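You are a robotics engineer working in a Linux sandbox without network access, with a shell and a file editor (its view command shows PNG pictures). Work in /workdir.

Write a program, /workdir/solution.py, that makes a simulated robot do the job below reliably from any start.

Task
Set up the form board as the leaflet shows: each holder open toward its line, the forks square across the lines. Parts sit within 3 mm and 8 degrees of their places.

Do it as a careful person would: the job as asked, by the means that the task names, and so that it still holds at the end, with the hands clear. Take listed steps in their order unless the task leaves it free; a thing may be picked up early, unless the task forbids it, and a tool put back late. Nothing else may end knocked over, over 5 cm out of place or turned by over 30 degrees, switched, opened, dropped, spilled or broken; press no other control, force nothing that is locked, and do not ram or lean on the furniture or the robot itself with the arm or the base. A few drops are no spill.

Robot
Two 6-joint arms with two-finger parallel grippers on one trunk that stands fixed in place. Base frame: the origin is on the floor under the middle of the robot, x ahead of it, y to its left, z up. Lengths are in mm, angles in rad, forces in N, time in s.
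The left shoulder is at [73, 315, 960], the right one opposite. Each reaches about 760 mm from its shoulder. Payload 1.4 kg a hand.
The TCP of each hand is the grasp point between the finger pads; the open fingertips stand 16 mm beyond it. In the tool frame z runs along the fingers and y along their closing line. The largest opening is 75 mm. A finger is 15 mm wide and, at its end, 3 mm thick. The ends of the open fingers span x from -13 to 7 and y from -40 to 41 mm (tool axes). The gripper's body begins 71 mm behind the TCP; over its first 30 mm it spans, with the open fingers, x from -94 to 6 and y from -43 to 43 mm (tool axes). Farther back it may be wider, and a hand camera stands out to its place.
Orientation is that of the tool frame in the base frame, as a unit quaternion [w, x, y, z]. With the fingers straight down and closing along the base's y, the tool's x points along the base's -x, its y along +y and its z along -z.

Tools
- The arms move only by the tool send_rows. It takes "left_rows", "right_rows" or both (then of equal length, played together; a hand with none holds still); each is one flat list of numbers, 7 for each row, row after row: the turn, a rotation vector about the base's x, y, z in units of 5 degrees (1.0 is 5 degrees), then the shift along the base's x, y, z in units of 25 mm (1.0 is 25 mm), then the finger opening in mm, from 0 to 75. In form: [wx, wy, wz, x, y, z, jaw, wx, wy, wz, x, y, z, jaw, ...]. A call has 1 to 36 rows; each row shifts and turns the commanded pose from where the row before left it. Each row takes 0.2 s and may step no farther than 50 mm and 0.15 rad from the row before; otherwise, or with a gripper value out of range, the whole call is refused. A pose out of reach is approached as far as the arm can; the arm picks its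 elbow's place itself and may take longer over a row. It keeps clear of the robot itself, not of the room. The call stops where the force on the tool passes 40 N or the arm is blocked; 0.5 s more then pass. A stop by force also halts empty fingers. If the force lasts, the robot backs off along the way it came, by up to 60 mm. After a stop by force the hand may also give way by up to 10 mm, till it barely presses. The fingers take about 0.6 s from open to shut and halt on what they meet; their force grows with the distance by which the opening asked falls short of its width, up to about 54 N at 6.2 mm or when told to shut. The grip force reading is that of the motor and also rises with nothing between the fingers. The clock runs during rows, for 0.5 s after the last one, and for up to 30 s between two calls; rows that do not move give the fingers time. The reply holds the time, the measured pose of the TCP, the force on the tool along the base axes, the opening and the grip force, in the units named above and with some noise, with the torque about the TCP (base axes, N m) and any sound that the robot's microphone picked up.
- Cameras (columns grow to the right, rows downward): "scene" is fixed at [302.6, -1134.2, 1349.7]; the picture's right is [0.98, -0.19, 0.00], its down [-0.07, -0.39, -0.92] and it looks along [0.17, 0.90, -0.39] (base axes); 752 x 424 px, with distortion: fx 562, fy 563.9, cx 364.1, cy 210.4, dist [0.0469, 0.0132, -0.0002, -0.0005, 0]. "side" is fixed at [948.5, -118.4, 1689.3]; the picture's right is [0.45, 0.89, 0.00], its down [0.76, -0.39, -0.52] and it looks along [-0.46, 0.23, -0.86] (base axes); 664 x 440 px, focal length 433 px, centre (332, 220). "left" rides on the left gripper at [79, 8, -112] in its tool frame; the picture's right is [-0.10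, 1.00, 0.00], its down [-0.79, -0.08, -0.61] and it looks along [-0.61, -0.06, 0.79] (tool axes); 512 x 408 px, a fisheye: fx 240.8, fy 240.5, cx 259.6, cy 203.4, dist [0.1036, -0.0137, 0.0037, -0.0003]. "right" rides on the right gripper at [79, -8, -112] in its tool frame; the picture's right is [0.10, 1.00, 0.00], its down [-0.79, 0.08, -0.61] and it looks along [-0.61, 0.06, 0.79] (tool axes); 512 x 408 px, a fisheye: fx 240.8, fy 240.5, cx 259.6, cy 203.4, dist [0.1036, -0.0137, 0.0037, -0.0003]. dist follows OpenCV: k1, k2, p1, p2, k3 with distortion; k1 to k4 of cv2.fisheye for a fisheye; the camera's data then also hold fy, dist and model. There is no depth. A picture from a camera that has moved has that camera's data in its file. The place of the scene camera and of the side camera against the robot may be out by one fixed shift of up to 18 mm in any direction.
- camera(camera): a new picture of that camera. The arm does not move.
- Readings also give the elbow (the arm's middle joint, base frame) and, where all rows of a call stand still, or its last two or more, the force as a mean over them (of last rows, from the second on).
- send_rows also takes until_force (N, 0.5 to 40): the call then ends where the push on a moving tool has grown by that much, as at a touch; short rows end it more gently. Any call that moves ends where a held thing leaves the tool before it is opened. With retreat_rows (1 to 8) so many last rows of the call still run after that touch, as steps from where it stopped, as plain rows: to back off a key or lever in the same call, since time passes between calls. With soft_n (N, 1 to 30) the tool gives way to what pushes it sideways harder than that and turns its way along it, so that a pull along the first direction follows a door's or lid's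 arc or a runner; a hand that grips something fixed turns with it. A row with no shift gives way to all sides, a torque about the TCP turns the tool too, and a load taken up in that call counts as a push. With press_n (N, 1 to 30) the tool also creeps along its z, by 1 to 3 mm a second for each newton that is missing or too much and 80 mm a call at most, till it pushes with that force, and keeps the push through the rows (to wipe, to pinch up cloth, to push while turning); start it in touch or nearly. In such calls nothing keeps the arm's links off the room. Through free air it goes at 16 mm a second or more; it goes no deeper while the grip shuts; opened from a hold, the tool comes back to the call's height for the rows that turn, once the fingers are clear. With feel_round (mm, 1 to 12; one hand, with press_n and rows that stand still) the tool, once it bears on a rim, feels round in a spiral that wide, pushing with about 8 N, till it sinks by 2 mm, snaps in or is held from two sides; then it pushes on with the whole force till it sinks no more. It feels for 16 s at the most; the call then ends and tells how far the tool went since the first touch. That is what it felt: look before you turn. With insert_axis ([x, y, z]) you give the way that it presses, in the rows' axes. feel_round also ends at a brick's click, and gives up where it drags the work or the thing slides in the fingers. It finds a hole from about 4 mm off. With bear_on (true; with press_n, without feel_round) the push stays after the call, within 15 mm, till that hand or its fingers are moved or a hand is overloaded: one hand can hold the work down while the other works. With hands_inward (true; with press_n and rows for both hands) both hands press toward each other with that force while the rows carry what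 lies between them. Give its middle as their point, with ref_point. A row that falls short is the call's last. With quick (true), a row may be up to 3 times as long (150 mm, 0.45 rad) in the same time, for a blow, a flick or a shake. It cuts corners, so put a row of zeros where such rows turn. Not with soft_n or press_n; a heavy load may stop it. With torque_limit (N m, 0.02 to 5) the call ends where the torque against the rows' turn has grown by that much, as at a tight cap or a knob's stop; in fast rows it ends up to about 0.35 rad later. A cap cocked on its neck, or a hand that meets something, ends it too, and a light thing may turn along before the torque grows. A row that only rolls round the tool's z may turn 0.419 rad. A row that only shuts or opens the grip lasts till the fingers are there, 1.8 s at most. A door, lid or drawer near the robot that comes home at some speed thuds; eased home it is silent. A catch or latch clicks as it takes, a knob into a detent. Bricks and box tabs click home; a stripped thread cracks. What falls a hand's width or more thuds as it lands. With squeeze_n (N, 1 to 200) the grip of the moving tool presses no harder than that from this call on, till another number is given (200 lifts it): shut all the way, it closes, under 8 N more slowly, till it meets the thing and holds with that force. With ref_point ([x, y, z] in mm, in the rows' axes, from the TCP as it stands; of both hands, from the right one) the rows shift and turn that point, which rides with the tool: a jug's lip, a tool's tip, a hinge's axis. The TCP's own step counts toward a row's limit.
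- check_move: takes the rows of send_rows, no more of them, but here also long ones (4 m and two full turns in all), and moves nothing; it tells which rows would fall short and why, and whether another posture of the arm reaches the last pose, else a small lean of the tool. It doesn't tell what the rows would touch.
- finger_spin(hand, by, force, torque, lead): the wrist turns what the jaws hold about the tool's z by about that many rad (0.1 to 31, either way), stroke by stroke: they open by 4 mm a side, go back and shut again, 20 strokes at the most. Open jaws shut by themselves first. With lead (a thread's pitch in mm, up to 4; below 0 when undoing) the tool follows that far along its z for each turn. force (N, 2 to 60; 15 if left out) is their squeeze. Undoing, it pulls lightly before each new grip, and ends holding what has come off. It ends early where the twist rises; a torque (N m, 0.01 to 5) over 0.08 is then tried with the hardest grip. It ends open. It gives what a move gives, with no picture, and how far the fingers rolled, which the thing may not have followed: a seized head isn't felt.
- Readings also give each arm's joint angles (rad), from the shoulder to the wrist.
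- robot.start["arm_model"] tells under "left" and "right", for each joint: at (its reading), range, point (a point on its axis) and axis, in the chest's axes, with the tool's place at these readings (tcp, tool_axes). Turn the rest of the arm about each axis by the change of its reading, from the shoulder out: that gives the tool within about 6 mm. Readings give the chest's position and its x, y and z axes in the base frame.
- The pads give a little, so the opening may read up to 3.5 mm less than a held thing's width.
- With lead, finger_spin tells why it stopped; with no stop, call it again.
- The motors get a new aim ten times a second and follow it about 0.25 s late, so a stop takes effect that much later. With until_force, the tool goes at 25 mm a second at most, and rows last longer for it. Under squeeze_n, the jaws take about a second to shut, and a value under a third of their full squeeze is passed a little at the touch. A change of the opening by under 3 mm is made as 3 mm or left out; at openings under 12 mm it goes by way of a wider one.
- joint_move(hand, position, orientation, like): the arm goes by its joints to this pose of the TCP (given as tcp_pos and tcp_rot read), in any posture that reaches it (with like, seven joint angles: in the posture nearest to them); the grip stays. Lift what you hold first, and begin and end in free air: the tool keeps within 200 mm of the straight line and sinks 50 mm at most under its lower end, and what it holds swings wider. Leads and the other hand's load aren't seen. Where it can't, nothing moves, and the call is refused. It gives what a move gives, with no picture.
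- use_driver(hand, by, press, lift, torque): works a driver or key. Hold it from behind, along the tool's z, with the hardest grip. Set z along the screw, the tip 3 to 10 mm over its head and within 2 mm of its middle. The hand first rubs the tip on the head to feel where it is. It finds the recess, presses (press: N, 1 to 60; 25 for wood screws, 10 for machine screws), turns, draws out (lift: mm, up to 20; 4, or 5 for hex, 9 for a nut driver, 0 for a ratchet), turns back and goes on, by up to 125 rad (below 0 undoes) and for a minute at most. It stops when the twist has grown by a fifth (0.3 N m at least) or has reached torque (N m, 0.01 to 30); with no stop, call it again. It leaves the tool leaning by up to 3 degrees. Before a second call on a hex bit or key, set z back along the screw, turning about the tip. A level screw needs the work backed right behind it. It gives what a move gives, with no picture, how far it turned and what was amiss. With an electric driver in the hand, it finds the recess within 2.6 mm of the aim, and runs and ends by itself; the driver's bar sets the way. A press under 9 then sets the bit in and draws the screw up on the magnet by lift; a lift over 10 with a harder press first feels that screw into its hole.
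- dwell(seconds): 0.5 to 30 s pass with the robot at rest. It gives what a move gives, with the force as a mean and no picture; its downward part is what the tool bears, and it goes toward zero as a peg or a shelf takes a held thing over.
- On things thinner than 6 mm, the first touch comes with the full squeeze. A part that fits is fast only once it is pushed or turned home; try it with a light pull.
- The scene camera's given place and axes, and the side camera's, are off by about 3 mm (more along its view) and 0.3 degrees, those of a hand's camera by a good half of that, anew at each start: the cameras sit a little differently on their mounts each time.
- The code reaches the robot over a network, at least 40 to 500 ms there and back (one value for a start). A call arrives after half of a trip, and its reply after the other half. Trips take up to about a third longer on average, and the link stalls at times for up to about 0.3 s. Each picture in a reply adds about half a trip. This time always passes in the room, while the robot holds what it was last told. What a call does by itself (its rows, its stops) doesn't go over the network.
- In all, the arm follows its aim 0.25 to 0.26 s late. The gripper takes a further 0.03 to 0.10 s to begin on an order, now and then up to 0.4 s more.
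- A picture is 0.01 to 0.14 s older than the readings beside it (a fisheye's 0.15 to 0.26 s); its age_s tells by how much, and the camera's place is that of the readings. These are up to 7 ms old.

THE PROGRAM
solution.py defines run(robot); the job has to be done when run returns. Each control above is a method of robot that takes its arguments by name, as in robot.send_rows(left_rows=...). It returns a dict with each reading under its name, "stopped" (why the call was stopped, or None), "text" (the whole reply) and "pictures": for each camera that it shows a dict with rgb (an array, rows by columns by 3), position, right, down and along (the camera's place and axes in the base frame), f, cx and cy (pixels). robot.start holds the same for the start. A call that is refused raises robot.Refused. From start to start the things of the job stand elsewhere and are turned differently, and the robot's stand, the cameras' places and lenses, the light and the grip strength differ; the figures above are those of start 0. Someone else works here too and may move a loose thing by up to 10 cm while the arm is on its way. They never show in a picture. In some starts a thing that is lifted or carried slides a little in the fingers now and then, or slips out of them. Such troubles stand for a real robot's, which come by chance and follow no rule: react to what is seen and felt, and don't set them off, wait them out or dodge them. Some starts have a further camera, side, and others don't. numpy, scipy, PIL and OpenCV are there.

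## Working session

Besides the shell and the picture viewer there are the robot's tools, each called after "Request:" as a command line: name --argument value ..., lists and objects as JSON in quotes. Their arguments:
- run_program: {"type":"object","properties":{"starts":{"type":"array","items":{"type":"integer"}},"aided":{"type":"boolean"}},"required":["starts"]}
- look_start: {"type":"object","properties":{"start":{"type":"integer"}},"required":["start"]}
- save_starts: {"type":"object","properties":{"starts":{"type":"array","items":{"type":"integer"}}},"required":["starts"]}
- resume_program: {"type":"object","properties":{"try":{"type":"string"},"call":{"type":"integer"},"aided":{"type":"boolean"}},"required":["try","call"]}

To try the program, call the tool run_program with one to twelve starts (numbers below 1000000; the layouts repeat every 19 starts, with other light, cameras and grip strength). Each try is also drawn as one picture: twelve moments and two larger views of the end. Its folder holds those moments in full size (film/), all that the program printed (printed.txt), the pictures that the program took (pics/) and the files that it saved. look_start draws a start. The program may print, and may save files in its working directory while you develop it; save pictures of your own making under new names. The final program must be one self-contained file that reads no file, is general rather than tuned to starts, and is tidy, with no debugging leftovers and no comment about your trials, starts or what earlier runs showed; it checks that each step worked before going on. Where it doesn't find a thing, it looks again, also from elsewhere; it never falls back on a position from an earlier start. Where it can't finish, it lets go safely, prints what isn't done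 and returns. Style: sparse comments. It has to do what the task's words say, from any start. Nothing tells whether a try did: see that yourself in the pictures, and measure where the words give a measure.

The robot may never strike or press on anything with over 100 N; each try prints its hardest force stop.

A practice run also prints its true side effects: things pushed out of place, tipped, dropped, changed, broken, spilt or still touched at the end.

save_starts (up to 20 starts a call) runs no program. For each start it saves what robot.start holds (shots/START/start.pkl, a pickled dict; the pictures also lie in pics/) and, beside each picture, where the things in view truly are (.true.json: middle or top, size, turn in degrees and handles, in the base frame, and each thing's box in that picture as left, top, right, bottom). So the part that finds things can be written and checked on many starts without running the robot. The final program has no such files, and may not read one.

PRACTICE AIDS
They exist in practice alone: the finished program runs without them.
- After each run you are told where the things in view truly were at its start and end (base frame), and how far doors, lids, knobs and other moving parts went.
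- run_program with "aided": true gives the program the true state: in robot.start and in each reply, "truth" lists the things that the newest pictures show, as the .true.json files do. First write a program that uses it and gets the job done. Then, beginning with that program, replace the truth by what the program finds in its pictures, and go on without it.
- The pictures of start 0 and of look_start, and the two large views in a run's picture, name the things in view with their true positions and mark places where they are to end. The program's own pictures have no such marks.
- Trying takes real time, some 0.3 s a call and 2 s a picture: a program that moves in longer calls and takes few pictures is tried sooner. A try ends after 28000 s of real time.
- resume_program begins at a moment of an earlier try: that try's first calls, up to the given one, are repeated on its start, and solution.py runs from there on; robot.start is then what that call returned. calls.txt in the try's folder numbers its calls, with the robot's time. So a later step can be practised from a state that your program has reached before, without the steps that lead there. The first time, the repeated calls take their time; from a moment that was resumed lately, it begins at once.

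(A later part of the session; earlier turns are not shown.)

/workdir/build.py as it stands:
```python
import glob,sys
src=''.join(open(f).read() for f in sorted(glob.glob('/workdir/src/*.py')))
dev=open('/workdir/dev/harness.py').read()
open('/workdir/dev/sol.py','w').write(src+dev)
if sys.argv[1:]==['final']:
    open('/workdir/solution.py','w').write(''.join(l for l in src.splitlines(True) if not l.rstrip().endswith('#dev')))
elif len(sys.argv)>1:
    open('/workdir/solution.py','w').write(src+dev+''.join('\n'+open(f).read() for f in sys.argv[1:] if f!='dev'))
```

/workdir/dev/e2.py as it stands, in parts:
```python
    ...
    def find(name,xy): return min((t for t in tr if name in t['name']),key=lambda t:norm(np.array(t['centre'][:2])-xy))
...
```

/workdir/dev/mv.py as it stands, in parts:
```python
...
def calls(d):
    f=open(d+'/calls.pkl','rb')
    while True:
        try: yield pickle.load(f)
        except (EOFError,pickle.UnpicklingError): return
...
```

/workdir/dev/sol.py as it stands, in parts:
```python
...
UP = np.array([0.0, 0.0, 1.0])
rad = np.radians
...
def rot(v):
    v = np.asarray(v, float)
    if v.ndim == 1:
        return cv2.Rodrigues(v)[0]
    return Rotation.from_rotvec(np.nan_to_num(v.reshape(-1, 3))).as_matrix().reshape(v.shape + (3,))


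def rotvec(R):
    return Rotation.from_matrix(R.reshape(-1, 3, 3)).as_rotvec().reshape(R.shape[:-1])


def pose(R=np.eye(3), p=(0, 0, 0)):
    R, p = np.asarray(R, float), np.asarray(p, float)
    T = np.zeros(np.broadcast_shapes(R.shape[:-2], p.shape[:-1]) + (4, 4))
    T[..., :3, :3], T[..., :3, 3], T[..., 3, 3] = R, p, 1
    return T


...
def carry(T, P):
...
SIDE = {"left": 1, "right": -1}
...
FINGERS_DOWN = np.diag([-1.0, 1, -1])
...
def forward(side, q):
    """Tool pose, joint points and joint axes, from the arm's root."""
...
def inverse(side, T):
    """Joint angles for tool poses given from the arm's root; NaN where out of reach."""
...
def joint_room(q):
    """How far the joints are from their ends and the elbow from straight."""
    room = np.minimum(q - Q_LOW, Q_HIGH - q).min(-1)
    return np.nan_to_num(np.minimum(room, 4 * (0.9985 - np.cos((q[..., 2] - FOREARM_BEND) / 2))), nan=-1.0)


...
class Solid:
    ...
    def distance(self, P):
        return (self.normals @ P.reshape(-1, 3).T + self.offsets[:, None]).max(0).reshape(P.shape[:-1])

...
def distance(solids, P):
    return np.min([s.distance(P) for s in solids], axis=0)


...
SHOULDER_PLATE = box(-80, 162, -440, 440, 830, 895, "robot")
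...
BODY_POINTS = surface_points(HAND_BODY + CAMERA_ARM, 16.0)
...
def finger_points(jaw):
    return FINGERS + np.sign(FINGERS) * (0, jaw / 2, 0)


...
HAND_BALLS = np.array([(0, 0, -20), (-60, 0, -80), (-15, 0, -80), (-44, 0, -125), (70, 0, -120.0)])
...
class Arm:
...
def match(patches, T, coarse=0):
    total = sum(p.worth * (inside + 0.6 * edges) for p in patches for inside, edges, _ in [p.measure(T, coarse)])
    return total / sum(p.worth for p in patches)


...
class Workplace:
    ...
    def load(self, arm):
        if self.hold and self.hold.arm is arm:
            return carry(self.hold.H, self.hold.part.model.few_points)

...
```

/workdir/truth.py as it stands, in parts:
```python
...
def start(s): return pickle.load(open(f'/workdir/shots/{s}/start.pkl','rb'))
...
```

```bash
cd /workdir && grep -E "^\[(30|31|32|33)[0-9]\]" runs/022_start149/log.txt | sed -E 's/ +/ /g' | cut -c1-230; cat dev/vs.py
```

```text
[300] down [1.57 0.24 0.95] [ 0.3 -0.5 3.9]
[303] released black [66.2 69.9 8.7] tilt 0 yaw 88.1 [0.81 0.54 0.39 0.25 1. ] err [ 0.3 -0.1 0.7] tilt 0/0 dyaw -0.9 SITS
[303] === black [ 24 308 9] tilt 0 left cost 3.8 tool tilt 0 grasp at [-5. 0. 10.] dir [ 0. 0. -1.] y [0. 1. 0.] DIRECT [ 35. -155. 0.] t 751 cpu 111
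[305] before pick black [ 25. 308.3 9. ] tilt 0 yaw 0.0 [0.94 0.71 0.37 0.25 4. ] err [-0. 0.3 1. ] tilt 0/0 dyaw 0.0 
[307] at grasp [ 0.23 -0.05 0.18 -0.27 0.05 0.14] opening 36
[308] gripped 12.9 of 13.6
[309] hold gripped w 12.9 stay [ 0.1 -0.6 -0.3] alt [ 2.1 -0.3 -1.1] gain 0.04 of 0.42 err [-0.2 0.4 0. ] tilt 0/0 dyaw 0.0
[313] hold carried w 12.9 stay [ 0. -0.1 -0.1] alt [11.2 -0.7 1. ] gain 0.08 of 0.27 err [-0.1 0.1 0.6] tilt 1/1 dyaw 0.1
[316] over [ 2.62 -2.21 5.47]
[317] down [0.57 0.4 0.67] [-3.2 3.9 -0.2]
[320] released black [ 35. -155. 8.4] tilt 0 yaw 44.6 [0.67 0.41 0.39 0.25 1. ] err [0. 0. 0.4] tilt 0/0 dyaw -0.4 SITS
[320] === black [ 24 362 9] tilt 0 left cost 1.8 tool tilt 0 grasp at [-5. 0. 12.] dir [ 0. 0. -1.] y [0. 1. 0.] DIRECT [ 0. 140. 0.] t 789 cpu 114
[320] no way to the pick
[320] === black [ 75 362 8] tilt 0 left cost 1.8 tool tilt 0 grasp at [-5. 0. 12.] dir [ 0. 0. -1.] y [0. 1. 0.] DIRECT [ 0. 140. 0.] t 789 cpu 116
[320] no way to the pick
[320] === black [ 24 362 9] tilt 0 left cost 1.9 tool tilt 15 grasp at [-5. 0. 12.] dir [ 0.3 0. -1. ] y [0. 1. 0.] DIRECT [ 0. 140. 0.] t 789 cpu 118
[320] no way to the pick
[320] === black [125 362 8] tilt 0 left cost 1.9 tool tilt 7 grasp at [-5. 0. 12.] dir [ 0.1 0. -1. ] y [0. 1. 0.] DIRECT [ 0. 140. 0.] t 789 cpu 121
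[320] no way to the pick
[320] === black [ 24 362 9] tilt 0 left cost 2.0 tool tilt 7 grasp at [ 5. 0. 12.] dir [ 0.1 0. -1. ] y [0. 1. 0.] DIRECT [ 0. 140. 0.] t 789 cpu 122
[320] no way to the pick
[320] === black [ 75 362 8] tilt 0 left cost 2.0 tool tilt 7 grasp at [ 5. 0. 12.] dir [ 0.1 0. -1. ] y [0. 1. 0.] DIRECT [ 0. 140. 0.] t 789 cpu 123
[323] before pick black [ 74.9 362.3 9.4] tilt 0 yaw 180.0 [1.02 0.83 0.4 0.25 4. ] err [-0.1 0.3 1.4] tilt 0/0 dyaw -0.0 
[324] at grasp [-0.02 -0.31 0.23 -0.55 0.06 -0.84] opening 36
[325] gripped 12.9 of 13.6
[326] hold gripped w 12.9 stay [-0. -1. -0.5] alt [8.4 1.3 0.5] gain 0.04 of 0.08 noreg err [-0.2 0.9 0.3] tilt 0/0 dyaw -0.0
[329] hold carried w 12.9 stay [-0. -0.1 -0.1] alt [ 5.6 -1. 2. ] gain 0.04 of 0.60 err [0.4 0.5 0.4] tilt 0/0 dyaw 0.3
[331] over [-0.11 0.98 2.52]
[332] down [-0.36 0.09 0.72] [ 0.5 -0.8 5.2]
[335] released black [ 0. 140.3 8.5] tilt 0 yaw -0.6 [0.6 0.37 0.31 0.25 1. ] err [0. 0.3 0.5] tilt 0/0 dyaw -0.6 SITS
[335] === black [ 24 362 9] tilt 0 left cost 2.3 tool tilt 22 grasp at [-5. 0. 12.] dir [ 0.4 0. -0.9] y [0. 1. 0.] DIRECT [ 0. -75. 0.] t 835 cpu 126
[337] before pick black [ 24.9 362.3 9.5] tilt 0 yaw -0.5 [0.98 0.78 0.41 0.25 4. ] err [-0.1 0.3 1.5] tilt 0/0 dyaw -0.5 
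[338] at grasp [ 0.04 -0.13 0.25 -0.31 0.12 -0.19] opening 36
[339] gripped 12.9 of 13.6
# rebuilds recorded views: load(run) -> list of dict(rec, view)
from sol import *
import pickle,types
def recs(d):
    f=open(f'/workdir/runs/{d}/views.pkl','rb');out=[]
    while True:
        try: out.append(pickle.load(f))
        except (EOFError,pickle.UnpicklingError): return out
def pictures(d):
    f=open(f'/workdir/runs/{d}/calls.pkl','rb');out={};i=0;start=None
    while True:
        try: n,kw,r=pickle.load(f)
        except (EOFError,pickle.UnpicklingError): return out,start
        if i==0: start=r
        if 'pictures' in r: out[i]=r['pictures']
        i+=1
_L={}
class Run:
    def __init__(s,d):
        s.d=d;s.recs=recs(d);s.pics,s.start=pictures(d);s.B=true_board(s.start) if 'truth' in s.start else None;s.lens={}
    def view(s,r):
        p=dict(s.pics[r['n']][r['arm']]);p['rgb']=cv2.imdecode(p['rgb'],1)
        if r['arm'] not in s.lens: s.lens[r['arm']]=Lens(p)
        v=View(p,s.lens[r['arm']],r['mount'],r['T'],r['jaw']);v.covariance=r['cov'];v.placed=r['placed'];v.balls=r['balls'];v.number=r['n']
        v.arm=types.SimpleNamespace(whites=[r['white']] if r['white'] is not None else [],name=r['arm'])
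        root_in_base=np.array([60,300*SIDE[r['arm']],960.])
        v.solids=[BENCH]+STATION+[SHOULDER_PLATE.moved(r['root']@shift(-root_in_base))]+([] if r['leaflet'] is None else [LEAFLET.moved(r['leaflet'])])
        v.evidence=Evidence(v,v.solids,v.balls);return v
    def truth(s,r): return true_parts((r['truth'],s.B))
```

```bash
cd /workdir && sed -n 1,18p runs/022_start158/log.txt | sed -E 's/ +/ /g' | cut -c1-200; cd dev && cat > /tmp/a.py <<'EOF'
from sol import *
import pickle
f=open('/workdir/runs/022_start158/calls.pkl','rb');i=0
while i<180:
    n,kw,r=pickle.load(f)
    if i<60 or 110<i<122 or i>160:
        k=[k for k in kw if k.endswith('rows')]
        print(i,n,k and (k[0][:1],len(kw[k[0]])//7) or kw,r.get('stopped') and 'STOP','R',np.array(r['right_tcp_pos']).round().astype(int),np.delete(r['right_joint angles'],2),np.array(r['right_contact_force']).round().astype(int),'L',np.array(r['left_tcp_pos']).round().astype(int),np.array(r['left_contact_force']).round().astype(int))
    i+=1
EOF
PYTHONPATH=. python3 /tmp/a.py | cut -c1-170
```

```text
[114] stock 15 {} open 15 leaflet [235. 67.] views 17
[114] red [ 178.5 -357.2 5.8] tilt 0 yaw -64.9 [1. 0.57 0.66 0.25 4. ]
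[114] blue [ 10.2 -446.6 6.3] tilt 0 yaw 79.3 [1.18 0.73 0.94 0.25 4. ]
[114] yellow [ 98.5 -461.7 6.1] tilt 0 yaw -161.2 [1.21 0.7 0.8 0.25 3. ]
[114] green [ 106.8 -261.9 11.8] tilt 0 yaw -62.9 [0.94 0.57 0.63 0.25 4. ]
[114] orange [-62.7 277.8 2.6] tilt 62 yaw -179.5 [1.12 0.96 0.36 0.25 4. ]
[114] orange [ 58.2 255. 22.3] tilt 0 yaw 127.8 [0.84 0.66 0.35 0.25 4. ]
[114] orange [167.6 228.9 22. ] tilt 0 yaw 65.1 [1.02 0.74 0.43 0.25 3. ]
[114] orange [195.5 328.7 22.1] tilt 0 yaw 133.1 [0.93 0.69 0.41 0.25 4. ]
[114] black [ 25. 362.3 9.3] tilt 0 yaw -179.7 [0.95 0.74 0.43 0.25 4. ]
[114] black [ 75.4 362.2 8.6] tilt 0 yaw -0.7 [0.79 0.76 0.27 0.25 4. ]
[114] black [ 75. 308.1 8.9] tilt 0 yaw -178.8 [0.97 0.71 0.33 0.25 3. ]
[114] black [125.1 362.2 8.1] tilt 0 yaw -0.3 [0.57 0.45 0.24 0.25 4. ]
[114] black [ 25.2 308.2 8.6] tilt 0 yaw 180.0 [0.86 0.7 0.33 0.25 4. ]
[114] white [-145.1 443.2 8.5] tilt 0 yaw 85.6 [1.27 0.66 0.92 0.25 4. ]
[114] white [ 22.9 458.7 8.5] tilt 0 yaw -39.6 [1.11 0.62 0.8 0.25 4. ]
[114] === red [ 178 -357 5] tilt 0 right cost 3.3 tool tilt 38 grasp at [ 0. -9. 12.] dir [ 0. 0.6 -0.8] y [-1. 0. 0.] DIRECT [ 0. 200. 0.] t 212 cpu 59
[117] no way to the pickTraceback (most recent call last):
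  File "/tmp/a.py", line 1, in <module>
    from sol import *
  File "/workdir/dev/sol.py", line 11, in <module>
    import cv2
ModuleNotFoundError: No module named 'cv2'
```

```bash
cd /workdir/dev && cp /tmp/a.py a1.py && python3 a1.py | cut -c1-170
```

```text
0 start {} None R [ 279 -443  958] [-0.49  0.11  1.8   1.23  1.58 -0.49] [0 0 0] L [302 548 962] [ 0  0 -1]
1 send_rows ('r', 15) None R [ 261 -559  998] [-0.92  0.15  1.58  1.17  1.56 -0.02] [-2  3 -2] L [302 548 962] [ 1 -1  0]
2 send_rows ('l', 22) None R [ 261 -559  998] [-0.92  0.15  1.57  1.17  1.56 -0.02] [-1  3 -2] L [446  22 952] [-6  6 -2]Traceback (most recent call last):
  File "/workdir/dev/a1.py", line 8, in <module>
    print(i,n,k and (k[0][:1],len(kw[k[0]])//7) or kw,r.get('stopped') and 'STOP','R',np.array(r['right_tcp_pos']).round().astype(int),np.delete(r['right_joint angles'],2),np.array(r['right_contact_force']).round().astype(int),'L',np.array(r['left_tcp_pos']).round().astype(int),np.array(r['left_contact_force']).round().astype(int))
                                                                                               ~^^^^^^^^^^^^^^^^^
KeyError: 'right_tcp_pos'
```

```bash
cd /workdir/dev && sed -i "s/    if i<60 or/    if 'right_tcp_pos' in r and n!='camera' and (i<70 or/; s/or i>160:/or i>160):/" a1.py && python3 a1.py | cut -c1-150
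```

```text
0 start {} None R [ 279 -443  958] [-0.49  0.11  1.8   1.23  1.58 -0.49] [0 0 0] L [302 548 962] [ 0  0 -1]
1 send_rows ('r', 15) None R [ 261 -559  998] [-0.92  0.15  1.58  1.17  1.56 -0.02] [-2  3 -2] L [302 548 962] [ 1 -1  0]
2 send_rows ('l', 22) None R [ 261 -559  998] [-0.92  0.15  1.57  1.17  1.56 -0.02] [-1  3 -2] L [446  22 952] [-6  6 -2]
4 send_rows ('l', 10) None R [ 261 -560  998] [-0.92  0.15  1.57  1.17  1.56 -0.02] [-1  2 -2] L [444  84 919] [ 4 -3  2]
6 send_rows ('l', 17) None R [ 261 -560  999] [-0.92  0.15  1.57  1.17  1.56 -0.01] [-1  3 -1] L [532 302 971] [-9  2 -3]
8 send_rows ('l', 12) None R [ 261 -560  999] [-0.92  0.15  1.57  1.17  1.56 -0.01] [-2  3 -2] L [497 471 976] [7 1 2]
10 send_rows ('l', 15) None R [ 261 -560  999] [-0.92  0.15  1.57  1.17  1.56 -0.01] [-2  2 -1] L [379 245 865] [ 5 -1 -1]
12 send_rows ('l', 21) None R [ 261 -561  999] [-0.92  0.15  1.57  1.16  1.56 -0.01] [-1  3 -1] L [523  79 879] [-3  3  0]
14 send_rows ('l', 32) None R [ 261 -561  999] [-0.92  0.15  1.57  1.16  1.56 -0.01] [ 0  2 -1] L [606 310 917] [4 0 0]
16 send_rows ('l', 28) None R [ 261 -561  999] [-0.92  0.15  1.57  1.16  1.56 -0.01] [ 0  2 -1] L [358 340 976] [1 0 1]
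18 send_rows ('l', 21) None R [ 261 -561  999] [-0.92  0.15  1.57  1.16  1.56 -0.01] [-1  1 -1] L [257 365 898] [2 1 0]
19 send_rows ('l', 14) None R [ 261 -561 1000] [-0.92  0.15  1.57  1.16  1.56 -0.01] [ 0  2 -1] L [269 553 959] [-3 -3 -1]
20 send_rows ('l', 17) None R [ 261 -561 1000] [-0.92  0.15  1.57  1.16  1.56 -0.01] [-1  2 -1] L [314 301 866] [2 1 0]
21 send_rows ('l', 18) None R [ 262 -562 1000] [-0.92  0.15  1.57  1.16  1.56 -0.01] [0 1 0] L [286 411 909] [ 0  1 -1]
22 send_rows ('l', 21) None R [ 262 -562 1000] [-0.92  0.15  1.57  1.16  1.56 -0.01] [-1  1  0] L [427 210 974] [-2  0  0]
23 send_rows ('l', 16) None R [ 262 -562 1000] [-0.92  0.15  1.57  1.16  1.56 -0.01] [-2  2  0] L [427 214 973] [-5  0 -1]
24 send_rows ('l', 20) None R [ 262 -562 1000] [-0.92  0.15  1.57  1.16  1.56 -0.01] [0 2 0] L [428 214 972] [-5  0 -2]
25 send_rows ('l', 23) None R [ 262 -562 1000] [-0.92  0.15  1.57  1.16  1.56 -0.01] [0 0 0] L [430 212 973] [-4  2 -2]
26 send_rows ('l', 24) None R [ 262 -562 1000] [-0.92  0.15  1.57  1.16  1.56 -0.01] [-1  2  0] L [430 209 972] [-2  0 -1]
27 send_rows ('l', 20) None R [ 262 -562 1000] [-0.92  0.15  1.57  1.16  1.56 -0.01] [-1  2 -1] L [ 514   -8 1006] [-5  1 -1]
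28 send_rows ('l', 26) None R [ 262 -562 1000] [-0.92  0.15  1.57  1.16  1.56 -0.01] [-1  2  0] L [ 516   -9 1004] [ 7 -3  1]
29 send_rows ('l', 36) None R [ 262 -562 1000] [-0.92  0.15  1.57  1.16  1.56 -0.01] [-2  0  0] L [ 511  -53 1006] [ 5 -3  2]
30 send_rows ('l', 8) None R [ 262 -562 1000] [-0.92  0.16  1.57  1.16  1.56 -0.01] [-1  1  0] L [ 510  -48 1030] [2 0 2]
31 send_rows ('l', 36) None R [ 262 -562 1000] [-0.92  0.16  1.57  1.16  1.56 -0.01] [-1  0 -1] L [ 509  -48 1025] [-1  1  0]
32 send_rows ('l', 3) None R [ 262 -562 1000] [-0.92  0.16  1.57  1.16  1.56 -0.01] [0 1 0] L [ 506  -45 1008] [ 5 -3  1]
33 send_rows ('l', 24) None R [ 262 -562 1000] [-0.92  0.16  1.57  1.16  1.56 -0.01] [-1  1  0] L [ 508  -52 1028] [-3  2  0]
34 send_rows ('l', 27) None R [ 262 -562 1000] [-0.92  0.16  1.57  1.16  1.56 -0.01] [-1  1  0] L [ 507  -54 1024] [-3  2 -1]
35 send_rows ('l', 36) None R [ 262 -562 1000] [-0.92  0.16  1.57  1.16  1.56 -0.01] [-1  1 -1] L [ 506  -56 1025] [-2  2  0]
36 send_rows ('l', 36) None R [ 262 -562 1000] [-0.92  0.16  1.57  1.16  1.56 -0.01] [-1  2 -1] L [ 507  -58 1023] [-3  1  1]
37 send_rows ('l', 1) None R [ 262 -562 1000] [-0.92  0.16  1.57  1.16  1.56 -0.01] [-1  1  0] L [ 506  -58 1023] [0 0 0]
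38 send_rows ('l', 33) None R [ 262 -562 1000] [-0.92  0.16  1.57  1.16  1.56 -0.01] [-2  1  1] L [ 507  -60 1024] [-2  2  1]
39 send_rows ('l', 22) None R [ 262 -562 1000] [-0.92  0.16  1.57  1.16  1.56 -0.01] [0 1 0] L [ 507  -60 1024] [ 1 -1  0]
40 send_rows ('l', 22) None R [ 262 -562 1000] [-0.92  0.16  1.57  1.16  1.56 -0.01] [0 0 0] L [ 502  -77 1031] [-1  0  1]
41 send_rows ('l', 32) None R [ 262 -562 1000] [-0.92  0.16  1.57  1.16  1.56 -0.01] [-1  2 -1] L [ 502  -77 1031] [0 1 0]
42 send_rows ('l', 36) None R [ 262 -562 1000] [-0.92  0.16  1.57  1.16  1.56 -0.01] [0 1 0] L [ 503  -80 1030] [-2  2  2]
43 send_rows ('l', 11) None R [ 262 -562 1000] [-0.92  0.16  1.57  1.16  1.56 -0.01] [-1  1  0] L [369  30 990] [ 6 -2  1]
44 send_rows ('l', 36) None R [ 262 -562 1000] [-0.92  0.16  1.57  1.16  1.56 -0.01] [0 1 0] L [ 390  -93 1005] [-8  5 -2]
45 send_rows ('l', 36) None R [ 262 -562 1000] [-0.92  0.16  1.57  1.16  1.56 -0.01] [-1  2  0] L [ 391  -94 1006] [-10   5  -4]
46 send_rows ('l', 7) None R [ 262 -562 1000] [-0.92  0.16  1.57  1.16  1.56 -0.01] [-1  2 -1] L [ 378  -77 1001] [-4  4 -3]
47 send_rows ('l', 36) None R [ 262 -562 1000] [-0.92  0.16  1.57  1.16  1.56 -0.01] [-1  1  0] L [ 384  -84 1002] [0 1 0]
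48 send_rows ('l', 5) None R [ 262 -562 1000] [-0.92  0.16  1.57  1.16  1.56 -0.01] [0 1 0] L [365 -74 992] [ 7 -3  1]
49 send_rows ('r', 18) None R [ 432 -225  878] [-0.02  0.61  1.51  1.04  1.21  0.58] [-3  0  0] L [365 -74 992] [ 4 -4  1]
51 send_rows ('l', 36) None R [ 432 -225  878] [-0.01  0.61  1.51  1.04  1.21  0.58] [-4  0  0] L [ 369  -81 1004] [ 4 -1  2]
52 send_rows ('l', 2) None R [ 432 -225  878] [-0.01  0.61  1.51  1.04  1.21  0.58] [-4 -1  0] L [ 367  -80 1000] [ 4 -2  2]
53 send_rows ('r', 14) None R [ 411 -454  926] [-0.37  0.54  1.34  1.18  1.71  0.15] [-4  2 -3] L [ 367  -80 1000] [ 1 -1  2]
55 send_rows ('l', 36) None R [ 412 -454  928] [-0.37  0.54  1.33  1.19  1.71  0.15] [-2  1 -2] L [ 368  -83 1000] [-5  4 -2]
56 send_rows ('l', 2) None R [ 412 -454  928] [-0.37  0.54  1.33  1.19  1.71  0.15] [-1  0 -2] L [ 367  -83 1001] [-5  3 -2]
57 send_rows ('r', 12) None R [ 554 -374  921] [-0.1   0.6   1.31  0.72  1.74  0.15] [-2  0  0] L [ 367  -84 1001] [-5  3 -2]
59 send_rows ('l', 36) None R [ 554 -374  921] [-0.1   0.6   1.31  0.72  1.74  0.15] [-2 -1  0] L [ 369  -87 1002] [-10   7  -4]
60 send_rows ('l', 2) None R [ 554 -374  921] [-0.1   0.6   1.31  0.72  1.74  0.15] [-2  0  0] L [ 369  -88 1002] [0 2 2]
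61 send_rows ('r', 15) None R [ 287 -423  952] [-0.47  0.02  1.9   1.14  1.45 -0.65] [ 3 -1  0] L [ 369  -88 1002] [0 1 0]
63 send_rows ('l', 36) None R [ 287 -424  952] [-0.47  0.02  1.9   1.14  1.45 -0.65] [3 0 1] L [ 368  -90 1002] [0 1 1]
64 send_rows ('l', 2) None R [ 287 -423  952] [-0.47  0.02  1.9   1.14  1.45 -0.65] [ 3 -1  1] L [367 -89 999] [ 2 -1  0]
65 send_rows ('r', 16) None R [ 411 -583  951] [-0.56  0.28  1.74  0.67  1.65 -1.68] [-1  2  0] L [367 -89 999] [ 2 -1  1]
67 send_rows ('l', 36) None R [ 411 -583  951] [-0.56  0.28  1.74  0.67  1.65 -1.68] [-2  2 -1] L [ 366  -90 1001] [-10   6  -3]
68 send_rows ('l', 2) None R [ 411 -583  951] [-0.56  0.28  1.74  0.67  1.65 -1.68] [-2  1  0] L [ 366  -90 1001] [1 0 1]
69 send_rows ('r', 18) None R [ 560 -212  930] [ 0.42  0.48  1.81  0.15  2.11 -1.64] [0 0 2] L [ 366  -90 1001] [ 1 -1  0]
111 send_rows ('r', 21) None R [ 257 -654  874] [-1.11  0.88  1.01  1.53  1.21 -1.48] [ 1 -2  2] L [ 357 -107  991] [ 3 -2  1]
112 send_rows ('l', 36) None R [ 257 -654  874] [-1.11  0.88  1.01  1.53  1.21 -1.48] [1 0 2] L [ 358 -110  999] [-5  4 -2]
113 send_rows ('l', 3) None R [ 257 -654  874] [-1.11  0.88  1.01  1.53  1.21 -1.48] [ 0 -2  1] L [ 354 -108  992] [ 6 -3  0]
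114 send_rows ('r', 29) None R [ 257 -654  873] [-1.11  0.88  1.01  1.53  1.22 -1.5 ] [0 1 1] L [ 354 -108  992] [1 0 0]
115 send_rows ('l', 36) None R [ 256 -653  872] [-1.1   0.88  1.01  1.53  1.22 -1.5 ] [0 0 1] L [ 355 -111  998] [-9  6 -4]
116 send_rows ('l', 3) None R [ 256 -653  872] [-1.1   0.88  1.01  1.53  1.22 -1.5 ] [ 0 -1  1] L [ 352 -110  988] [ 4 -3  0]
117 send_rows ('r', 27) None R [ 256 -654  872] [-1.1   0.88  1.01  1.53  1.22 -1.51] [1 0 1] L [ 352 -110  988] [ 5 -2  2]
118 send_rows ('l', 36) None R [ 256 -654  872] [-1.1   0.88  1.01  1.53  1.22 -1.51] [-1  0  1] L [ 352 -110  989] [-1  1 -3]
119 send_rows ('l', 3) None R [ 256 -654  872] [-1.1   0.88  1.01  1.53  1.22 -1.51] [0 0 1] L [ 350 -110  992] [2 0 0]
120 send_rows ('r', 27) None R [ 253 -654  870] [-1.11  0.88  1.02  1.53  1.23 -1.52] [ 3 -8  1] L [ 350 -110  992] [ 2 -1  0]
121 send_rows ('l', 36) None R [ 252 -653  870] [-1.11  0.88  1.02  1.53  1.23 -1.52] [ 1 -2  2] L [ 350 -113  995] [0 0 0]
161 send_rows ('r', 36) None R [ 180 -674  861] [-1.25  0.87  1.09  1.53  1.33 -1.67] [ 0 -4  0] L [ 314 -114  987] [ 5 -4  1]
162 send_rows ('r', 8) None R [ 201 -663  837] [-1.24  0.64  1.53  1.04  1.21 -1.45] [ 0 -5  0] L [ 314 -114  987] [ 6 -3  1]
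163 send_rows ('l', 36) None R [ 201 -663  837] [-1.24  0.64  1.53  1.04  1.21 -1.45] [ 0 -5  0] L [ 314 -116  989] [ 2  0 -1]
164 send_rows ('l', 3) None R [ 201 -663  837] [-1.24  0.64  1.53  1.04  1.21 -1.45] [ 0 -5 -1] L [ 311 -114  991] [ 1  0 -1]
165 send_rows ('r', 36) None R [ 140 -694  851] [-1.37  0.87  1.12  1.52  1.34 -2.05] [0 7 0] L [ 311 -114  991] [ 0  0 -1]
166 send_rows ('r', 11) None R [ 230 -677  820] [-1.24  0.45  1.99  0.37  1.09 -1.43] [-1 -3 -1] L [ 311 -114  991] [-1  1  0]
167 send_rows ('l', 36) None R [ 230 -677  820] [-1.24  0.45  1.99  0.37  1.09 -1.43] [ 1 -4 -1] L [ 312 -115  991] [ 0  1 -1]
168 send_rows ('l', 3) None R [ 230 -677  820] [-1.24  0.45  1.99  0.37  1.09 -1.43] [ 0 -3  0] L [ 309 -115  988] [ 6 -3  2]
169 send_rows ('r', 36) None R [ 185 -699  826] [-1.38  0.59  1.71  0.82  1.05 -2.05] [2 2 0] L [ 309 -115  988] [ 7 -3  1]
170 send_rows ('r', 10) None R [ 252 -609  762] [-1.02  0.43  2.52 -0.4   1.31 -1.37] [-12   0  16] L [ 309 -115  988] [ 5 -3  1]
171 send_rows ('l', 36) None R [ 252 -609  762] [-1.02  0.43  2.52 -0.4   1.31 -1.37] [-11   0  16] L [ 309 -115  988] [ 3 -2  1]
172 send_rows ('l', 3) None R [ 252 -609  762] [-1.02  0.43  2.52 -0.4   1.31 -1.37] [-11   0  16] L [ 305 -115  987] [ 8 -5  2]
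173 send_rows ('r', 36) None R [ 226 -598  738] [-1.17  0.51  2.37  0.06  1.12 -2.05] [0 2 2] L [ 305 -115  987] [ 6 -4  1]
174 send_rows ('r', 21) STOP R [ 241 -591  740] [-1.11  0.49  2.44 -0.17  1.13 -1.45] [-3  3  3] L [ 305 -114  987] [ 0  0 -1]
175 send_rows ('r', 8) None R [ 239 -589  780] [-1.11  0.33  2.41  0.04  1.13 -1.45] [ 1  0 -1] L [ 305 -114  987] [0 0 0]
177 send_rows ('l', 4) None R [ 239 -589  780] [-1.11  0.33  2.41  0.04  1.13 -1.45] [ 0  0 -2] L [ 306 -118  988] [ 5 -3  1]
179 send_rows ('l', 26) None R [ 239 -590  780] [-1.11  0.33  2.41  0.04  1.13 -1.45] [ 0  0 -3] L [260 560 999] [3 3 2]
```

```bash
cd /workdir/dev && cat > a2.py <<'EOF'
from sol import *
import pickle,sys,re
d=sys.argv[1];want=set(map(int,sys.argv[2:]))
f=open(f'/workdir/runs/{d}/calls.pkl','rb');i=0;sent={}
while i<=max(want):
    n,kw,r=pickle.load(f)
    if i==0:
        for a in SIDE: sent[a]=forward(SIDE[a],np.delete(r[a+'_joint angles'],2))[0]
    k=[k for k in kw if k.endswith('rows')]
    if k:
        a=k[0][:-5];rows=np.reshape(kw[k[0]],(-1,7));qs=[]
        for row in rows:
            sent[a]=pose(rot(row[:3]*rad(5))@sent[a][:3,:3],sent[a][:3,3]+25*row[3:6]);qs.append(inverse(SIDE[a],sent[a]))
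        q=np.delete(r[a+'_joint angles'],2)
        if i in want:
            print(i,a,len(rows),'aim',qs[-1],'q',q,'pos err',(forward(SIDE[a],q)[0]-sent[a])[:3,3].round())
            print('   range',np.nanmin(qs,0),np.nanmax(qs,0))
            print('   ',' | '.join(l for l in r['text'].splitlines() if not re.match(r'(left|right)_|clock|chest|truth',l))[:600])
    i+=1
EOF
python3 a2.py 022_start158 16 18 19 20 21 22 23 24
```

```text
16 left 28 aim [ 0.21 -0.4   2.42  0.42  1.99 -0.98] q [ 0.21 -0.39  2.4   0.43  1.98 -0.98] pos err [ 0. -1. -1.]
   range [-0.04 -0.4   1.4   0.42  1.64 -1.05] [ 0.21  0.59  2.42  0.8   1.99 -0.02]
    left joints allow a turn about the tool's z of: [1.047, -3.316]
18 left 21 aim [-0.78 -0.44  2.58  0.67  0.94 -0.17] q [-0.65 -0.43  2.55  0.63  1.07 -0.28] pos err [ 8.  9. -4.]
   range [-0.78 -0.44  2.41  0.44  0.94 -0.96] [ 0.19 -0.4   2.58  0.67  1.96 -0.17]
    left hand out of reach, approached as far as the arm can: row 15 (row 15: the arm would meet the robot's body; short by 3.0 mm and 0.087 rad) | left joints allow a turn about the tool's z of: [1.92, 0.0]
19 left 14 aim [-0.87  0.16  1.7   1.1   1.47 -0.53] q [-0.8   0.15  1.74  1.05  1.57 -0.67] pos err [ 7.  2. -6.]
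   range [-0.87 -0.43  1.7   0.65  1.01 -0.53] [-0.66  0.16  2.55  1.1   1.47 -0.23]
    left joints allow a turn about the tool's z of: [1.396, -2.793]
20 left 17 aim [-0.26 -0.31  2.64  0.32  1.33  0.79] q [-0.21 -0.19  2.52  0.41  1.4   0.58] pos err [ 5.  7. -5.]
   range [-0.83 -0.31  1.73  0.32  1.33 -0.64] [-0.26  0.15  2.64  1.07  1.56  0.79]
    left joints allow a turn about the tool's z of: [2.967, -1.396]
21 left 18 aim [-0.07 -0.2   2.35  0.69  2.1  -0.19] q [-0.01 -0.09  2.35  0.66  2.19 -0.32] pos err [  5.   4. -10.]
   range [-0.24 -0.25  2.35  0.37  1.37 -0.19] [-0.07 -0.19  2.57  0.69  2.1   0.67]
    left joints allow a turn about the tool's z of: [1.745, -2.618]
22 left 21 aim [0.03 0.45 1.36 1.34 1.28 1.07] q [0.04 0.59 1.16 1.48 1.29 0.83] pos err [ 5.  5. -4.]
   range [-0.04 -0.14  1.36  0.67  1.28 -0.29] [0.03 0.45 2.34 1.34 2.17 1.07]
    left joints allow a turn about the tool's z of: [0.698, -1.222]
23 left 16 aim [-0.26 -0.54  2.47  0.95  1.61  0.15] q [0.04 0.63 1.1  1.52 1.31 0.71] pos err [ 217. -126.   60.]
   range [-0.26 -0.54  1.19  0.95  1.29  0.15] [0.03 0.55 2.47 1.46 1.61 0.94]
    left hand out of reach, approached as far as the arm can: row 2 (row 2: joint 4 at its end (1 is at the shoulder); short by 7.0 mm and 0.122 rad) | left joints allow a turn about the tool's z of: [0.175, -1.222]
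24 left 20 aim [-0.84  0.13  1.86  1.13  1.14 -0.63] q [0.04 0.64 1.09 1.52 1.31 0.72] pos err [ 151. -257.   30.]
   range [-0.84 -0.33  1.12  0.97  1.14 -0.63] [0.02 0.61 2.31 1.51 1.59 0.68]
    left hand out of reach, approached as far as the arm can: row 1 (row 1: joint 4 at its end (1 is at the shoulder); short by 40.0 mm and 0.087 rad) | left joints allow a turn about the tool's z of: [0.175, -1.222]
```

```bash
cd /workdir/dev && cat > a3.py <<'EOF'
from sol import *
import pickle,sys,re,glob,collections
odd=collections.Counter()
for d in sorted(glob.glob('/workdir/runs/*/calls.pkl')):
    name=d.split('/')[-2]
    if name[:3]<sys.argv[1]: continue
    f=open(d,'rb');i=0;hits=[]
    while True:
        try: n,kw,r=pickle.load(f)
        except Exception: break
        for l in r.get('text','').splitlines():
            if re.match(r'(left|right)_|clock|chest|truth',l) or 'allow a turn' in l: continue
            odd[re.sub(r'[-\d.]+','#',l)[:150]]+=1
            if 'out of reach' in l: hits.append((i,l[l.find(': row'):][:120],np.delete(r[l.split()[0]+'_joint angles'],2)))
        i+=1
    if hits:
        print(name,len(hits))
        for h in hits[:3]: print('    ',*h)
for k,v in odd.most_common(25): print(v,k)
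EOF
python3 a3.py 012 | cut -c1-220
```

```text
022_start158 82
     18 : row 15 (row 15: the arm would meet the robot's body; short by 3.0 mm and 0.087 rad) [-0.65 -0.43  2.55  0.63  1.07 -0.28]
     23 : row 2 (row 2: joint 4 at its end (1 is at the shoulder); short by 7.0 mm and 0.122 rad) [0.04 0.63 1.1  1.52 1.31 0.71]
     24 : row 1 (row 1: joint 4 at its end (1 is at the shoulder); short by 40.0 mm and 0.087 rad) [0.04 0.64 1.09 1.52 1.31 0.72]
4667 taken
285 stops so far: #, the hardest at # N
37 left hand out of reach, approached as far as the arm can: row # (row #: joint #, # at its end (# is at the shoulder); short by # mm and # rad)
19 right hand out of reach, approached as far as the arm can: row # (row #: joint # at its end (# is at the shoulder); short by # mm and # rad)
13 left hand out of reach, approached as far as the arm can: row # (row #: joint # at its end (# is at the shoulder); short by # mm and # rad)
10 left hand out of reach, approached as far as the arm can: row # (row #: the arm can't take that pose from this posture; short by # mm and # rad)
1 stopped in row # (right hand): the held thing left the tool; the commanded pose is now the measured one
1 left hand out of reach, approached as far as the arm can: row # (row #: the arm would meet the robot's body; short by # mm and # rad)
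1 right hand out of reach, approached as far as the arm can: row # (row #: the arm would meet the other arm; short by # mm and # rad)
1 right hand out of reach, approached as far as the arm can: row # (row #: joint #, # at its end (# is at the shoulder); short by # mm and # rad)
1 stopped in row # (right hand): the force on the tool passed its limit at # N (the readings are from after the stop); the commanded pose is now the mea
```

```bash
cd /workdir/dev && cat > a4.py <<'EOF'
from sol import *
q=np.array([-0.65,-0.43,2.55,0.63,1.07,-0.28])
T,P,A=forward(1,q);print(P,T[:3,3],T[:3,:3]);print(carry(T,HAND_BALLS))
EOF
python3 a4.py; grep -n "check_move" -r /workdir/dev/*.py | head; python3 a2.py 022_start158 107 109 111 114 | cut -c1-250; ls /workdir/runs/022_start158/film | head -3
```

```text
[[  0.     0.     0.  ]
 [ 15.92  12.1    0.  ]
 [-71.69 -54.5  239.97]
 [119.6   90.92 163.25]
 [142.08 108.01  94.85]
 [142.08 108.01  94.85]] [198.93  64.33 -61.52] [[-0.81 -0.17  0.56]
 [-0.31  0.93 -0.18]
 [-0.49 -0.32 -0.81]]
[[187.79  67.92 -45.3 ]
 [203.18  97.54  32.71]
 [166.57  83.41  10.69]
 [165.09 100.6   61.37]
 [ 75.13  63.91   1.52]]
107 left 3 aim [-0.92  0.14  1.57  1.16  1.58 -0.02] q [0.67 0.86 0.81 1.51 0.91 2.05] pos err [ 100. -666.  -16.]
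   range [-0.92  0.14  1.57  1.16  1.58 -0.02] [-0.92  0.14  1.57  1.17  1.58 -0.02]
    left joints allow a turn about the tool's z of: [0.175, 0.0]
109 left 36 aim [-0.92  0.14  1.57  1.16  1.58 -0.02] q [0.67 0.87 0.75 1.53 0.9  2.05] pos err [ 101. -669.   -3.]
   range [-0.92  0.03  0.83  1.16  0.92 -0.02] [0.65 0.84 1.72 1.52 1.64 2.03]
    left hand out of reach, approached as far as the arm can: row 1 (row 1: joint 4, 6 at its end (1 is at the shoulder); short by 46.0 mm and 0.07 rad) | left joints allow a turn about the tool's z of: [0.0, 0.0]
111 right 21 aim [-0.77  0.21  2.    0.17  1.63  0.38] q [-1.11  0.88  1.01  1.53  1.21 -1.48] pos err [-126.  -49.  -43.]
   range [-1.1   0.21  1.04  0.17  1.22 -1.45] [-0.77  0.85  2.    1.5   1.63  0.38]
    right hand out of reach, approached as far as the arm can: row 1 (row 1: joint 4 at its end (1 is at the shoulder); short by 25.0 mm and 0.052 rad) | right joints allow a turn about the tool's z of: [0.0, -0.524]
114 right 29 aim [-0.68  0.4   1.89  0.53  2.06 -0.1 ] q [-1.11  0.88  1.01  1.53  1.22 -1.5 ] pos err [-45. -56.   8.]
   range [-1.1   0.23  1.04  0.23  1.11 -1.45] [-0.68  0.85  1.97  1.5   2.06  0.23]
    right hand out of reach, approached as far as the arm can: row 1 (row 1: joint 4 at its end (1 is at the shoulder); short by 11.0 mm and 0.122 rad) | right joints allow a turn about the tool's z of: [0.0, -0.524]
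00_0s.png
01_40s.png
02_92s.png
```

View /workdir/runs/022_start158/film.png

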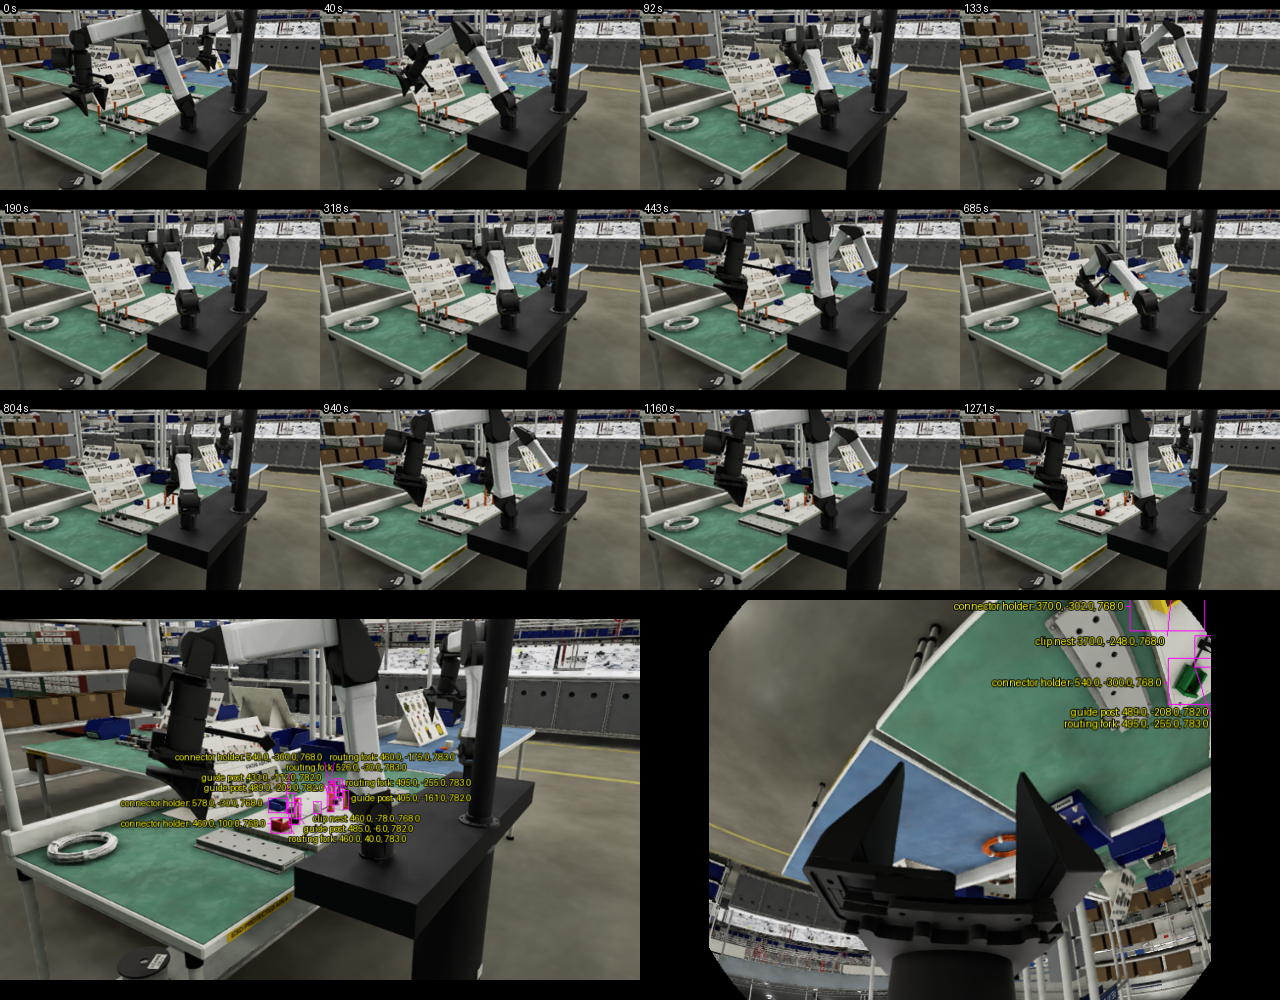

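```bash
cd /workdir/dev && cat > p1.py <<'EOF'
def run(robot):
    import pickle
    rng=np.random.default_rng(0);out=[]
    for name in ('left','right'):
        arm=Arm(robot,name);n=0
        while n<450:
            u=rng.uniform;yaw,reach=u(-1.7,1.7),u(100,330)
            R=rot(UP*yaw)@rot([u(-.8,.8),u(-1.0,.6),0])@rot(UP*u(-2,2))@FINGERS_DOWN
            p=np.array([reach*np.cos(yaw),reach*np.sin(yaw),u(-215,120)])
            q=inverse(arm.side,pose(R,p))
            if not joint_room(q)>.05: continue
            P=carry(forward(arm.side,q)[0],np.vstack([BODY_POINTS,finger_points(75)]))+arm.root_in_base
            if SHOULDER_PLATE.distance(P).min()<-5: continue
            n+=1
            path=np.linspace(arm.q,q,37);Ts=forward(arm.side,path)[0]
            rows=[[*(rotvec(B[:3,:3]@A[:3,:3].T)/rad(5)),*((B-A)[:3,3]/25),75] for A,B in zip(Ts,Ts[1:])]
            try: r=robot.check_move(**{name+'_rows':np.ravel(rows).round(4).tolist()})
            except robot.Refused as e: r={'text':'REFUSED '+str(e)}
            out.append((name,path,r))
    pickle.dump((out,{k:v for k,v in robot.start.items() if k!='pictures'}),open('probe.pkl','wb'))
EOF
cd .. && python3 build.py dev/p1.py
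```

```text
(no output)
```

Request:
run_program --starts '[158]' --aided true

```text
start 158: the program ran to its end; ended at 94 s after 900 calls; force stops 0; side effects: none; picture: runs/023_start158/film.png
truly, at the start (base frame, mm): clip nest middle [483.0, 359.0, 762.0], turned 35.0 degrees; clip nest middle [315.0, 343.0, 762.0], turned 17.0 degrees; guide post middle [518.0, 155.0, 776.0], turned 127.0 degrees; guide post middle [627.0, 129.0, 776.0], turned 33.0 degrees; guide post middle [655.0, 229.0, 776.0], turned 3.0 degrees; guide post middle [398.0, 173.0, 760.0], turned 8.0 degrees; routing fork middle [485.0, 262.0, 783.0], turned -90.0 degrees; routing fork middle [485.0, 208.0, 783.0], turned -90.0 degrees; routing fork middle [535.0, 262.0, 783.0], turned -90.0 degrees; routing fork middle [535.0, 208.0, 783.0], turned -90.0 degrees; routing fork middle [585.0, 262.0, 783.0], turned -90.0 degrees; connector holder middle [635.0, -460.0, 762.0], turned 114.0 degrees; connector holder middle [470.0, -547.0, 762.0], turned -100.0 degrees; connector holder middle [555.0, -564.0, 762.0], turned 18.0 degrees; connector holder middle [567.0, -362.0, 768.0], turned 117.0 degrees
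truly, at the end (base frame, mm): clip nest middle [483.0, 359.0, 762.0], turned 35.0 degrees; clip nest middle [315.0, 343.0, 762.0], turned 17.0 degrees; guide post middle [518.0, 155.0, 776.0], turned 127.0 degrees; guide post middle [627.0, 129.0, 776.0], turned 33.0 degrees; guide post middle [655.0, 229.0, 776.0], turned 3.0 degrees; guide post middle [398.0, 173.0, 760.0], turned 8.0 degrees; routing fork middle [485.0, 262.0, 783.0], turned -90.0 degrees; routing fork middle [485.0, 208.0, 783.0], turned -90.0 degrees; routing fork middle [535.0, 262.0, 783.0], turned -90.0 degrees; routing fork middle [535.0, 208.0, 783.0], turned -90.0 degrees; routing fork middle [585.0, 262.0, 783.0], turned -90.0 degrees; connector holder middle [635.0, -460.0, 762.0], turned 114.0 degrees; connector holder middle [470.0, -547.0, 762.0], turned -100.0 degrees; connector holder middle [555.0, -564.0, 762.0], turned 18.0 degrees; connector holder middle [567.0, -362.0, 768.0], turned 117.0 degrees
```

```bash
cd /workdir && python3 build.py dev && cd dev && cat > p2.py <<'EOF'
from sol import *
import pickle,re,collections
out,start=pickle.load(open('/workdir/runs/023_start158/probe.pkl','rb'))
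c=collections.Counter(re.sub(r'[-\d.]+','#',r['text'])[:260] for _,_,r in out)
for k,v in c.most_common(8): print(v,k)
print([ (k,str(v)[:100]) for k,v in out[0][2].items() if k!='truth'])
print(next(r['text'] for _,_,r in out if 'body' in r['text'])[:900])
EOF
python3 p2.py
```

```text
826 every row is in reach
12 left hand would fall short: row # (row #: the arm would meet the robot's body; short by # mm and # rad; no clear posture reaches the last pose from here; it does with the tool turned by [#, #, #] rad about the base axes)
9 left hand would fall short: row #, #, # (row #: the arm would meet the robot's body; short by # mm and # rad; no clear posture reaches the last pose from here; it does with the tool turned by [#, #, #] rad about the base axes)
5 left hand would fall short: row #, #, #, # (row #: the arm would meet the robot's body; short by # mm and # rad; no clear posture reaches the last pose from here; it does with the tool turned by [#, #, #] rad about the base axes)
4 left hand would fall short: row #, # (row #: the arm would meet the robot's body; short by # mm and # rad; no clear posture reaches the last pose from here; it does with the tool turned by [#, #, #] rad about the base axes)
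4 right hand would fall short: row # (row #: the arm would meet the robot's body; short by # mm and # rad; no clear posture reaches the last pose from here; it does with the tool turned by [#, #, #] rad about the base axes)
3 right hand would fall short: row #, # (row #: the arm would meet the robot's body; short by # mm and # rad; no clear posture reaches the last pose from here; it does with the tool turned by [#, #, #] rad about the base axes)
3 right hand would fall short: row #, #, #, #, #, #, # (row #: the arm would meet the robot's body; short by # mm and # rad; no clear posture reaches the last pose from here; it does with the tool turned by [#, #, #] rad about the base axes)
[('stopped', 'None'), ('text', 'every row is in reach'), ('every row is in reach', ''), ('pictures', '{}')]
left hand would fall short: row 34, 35, 36 (row 34: the arm would meet the robot's body; short by 9.0 mm and 0.035 rad; no clear posture reaches the last pose from here; it does with the tool turned by [0.017, 0.122, -0.227] rad about the base axes)
```

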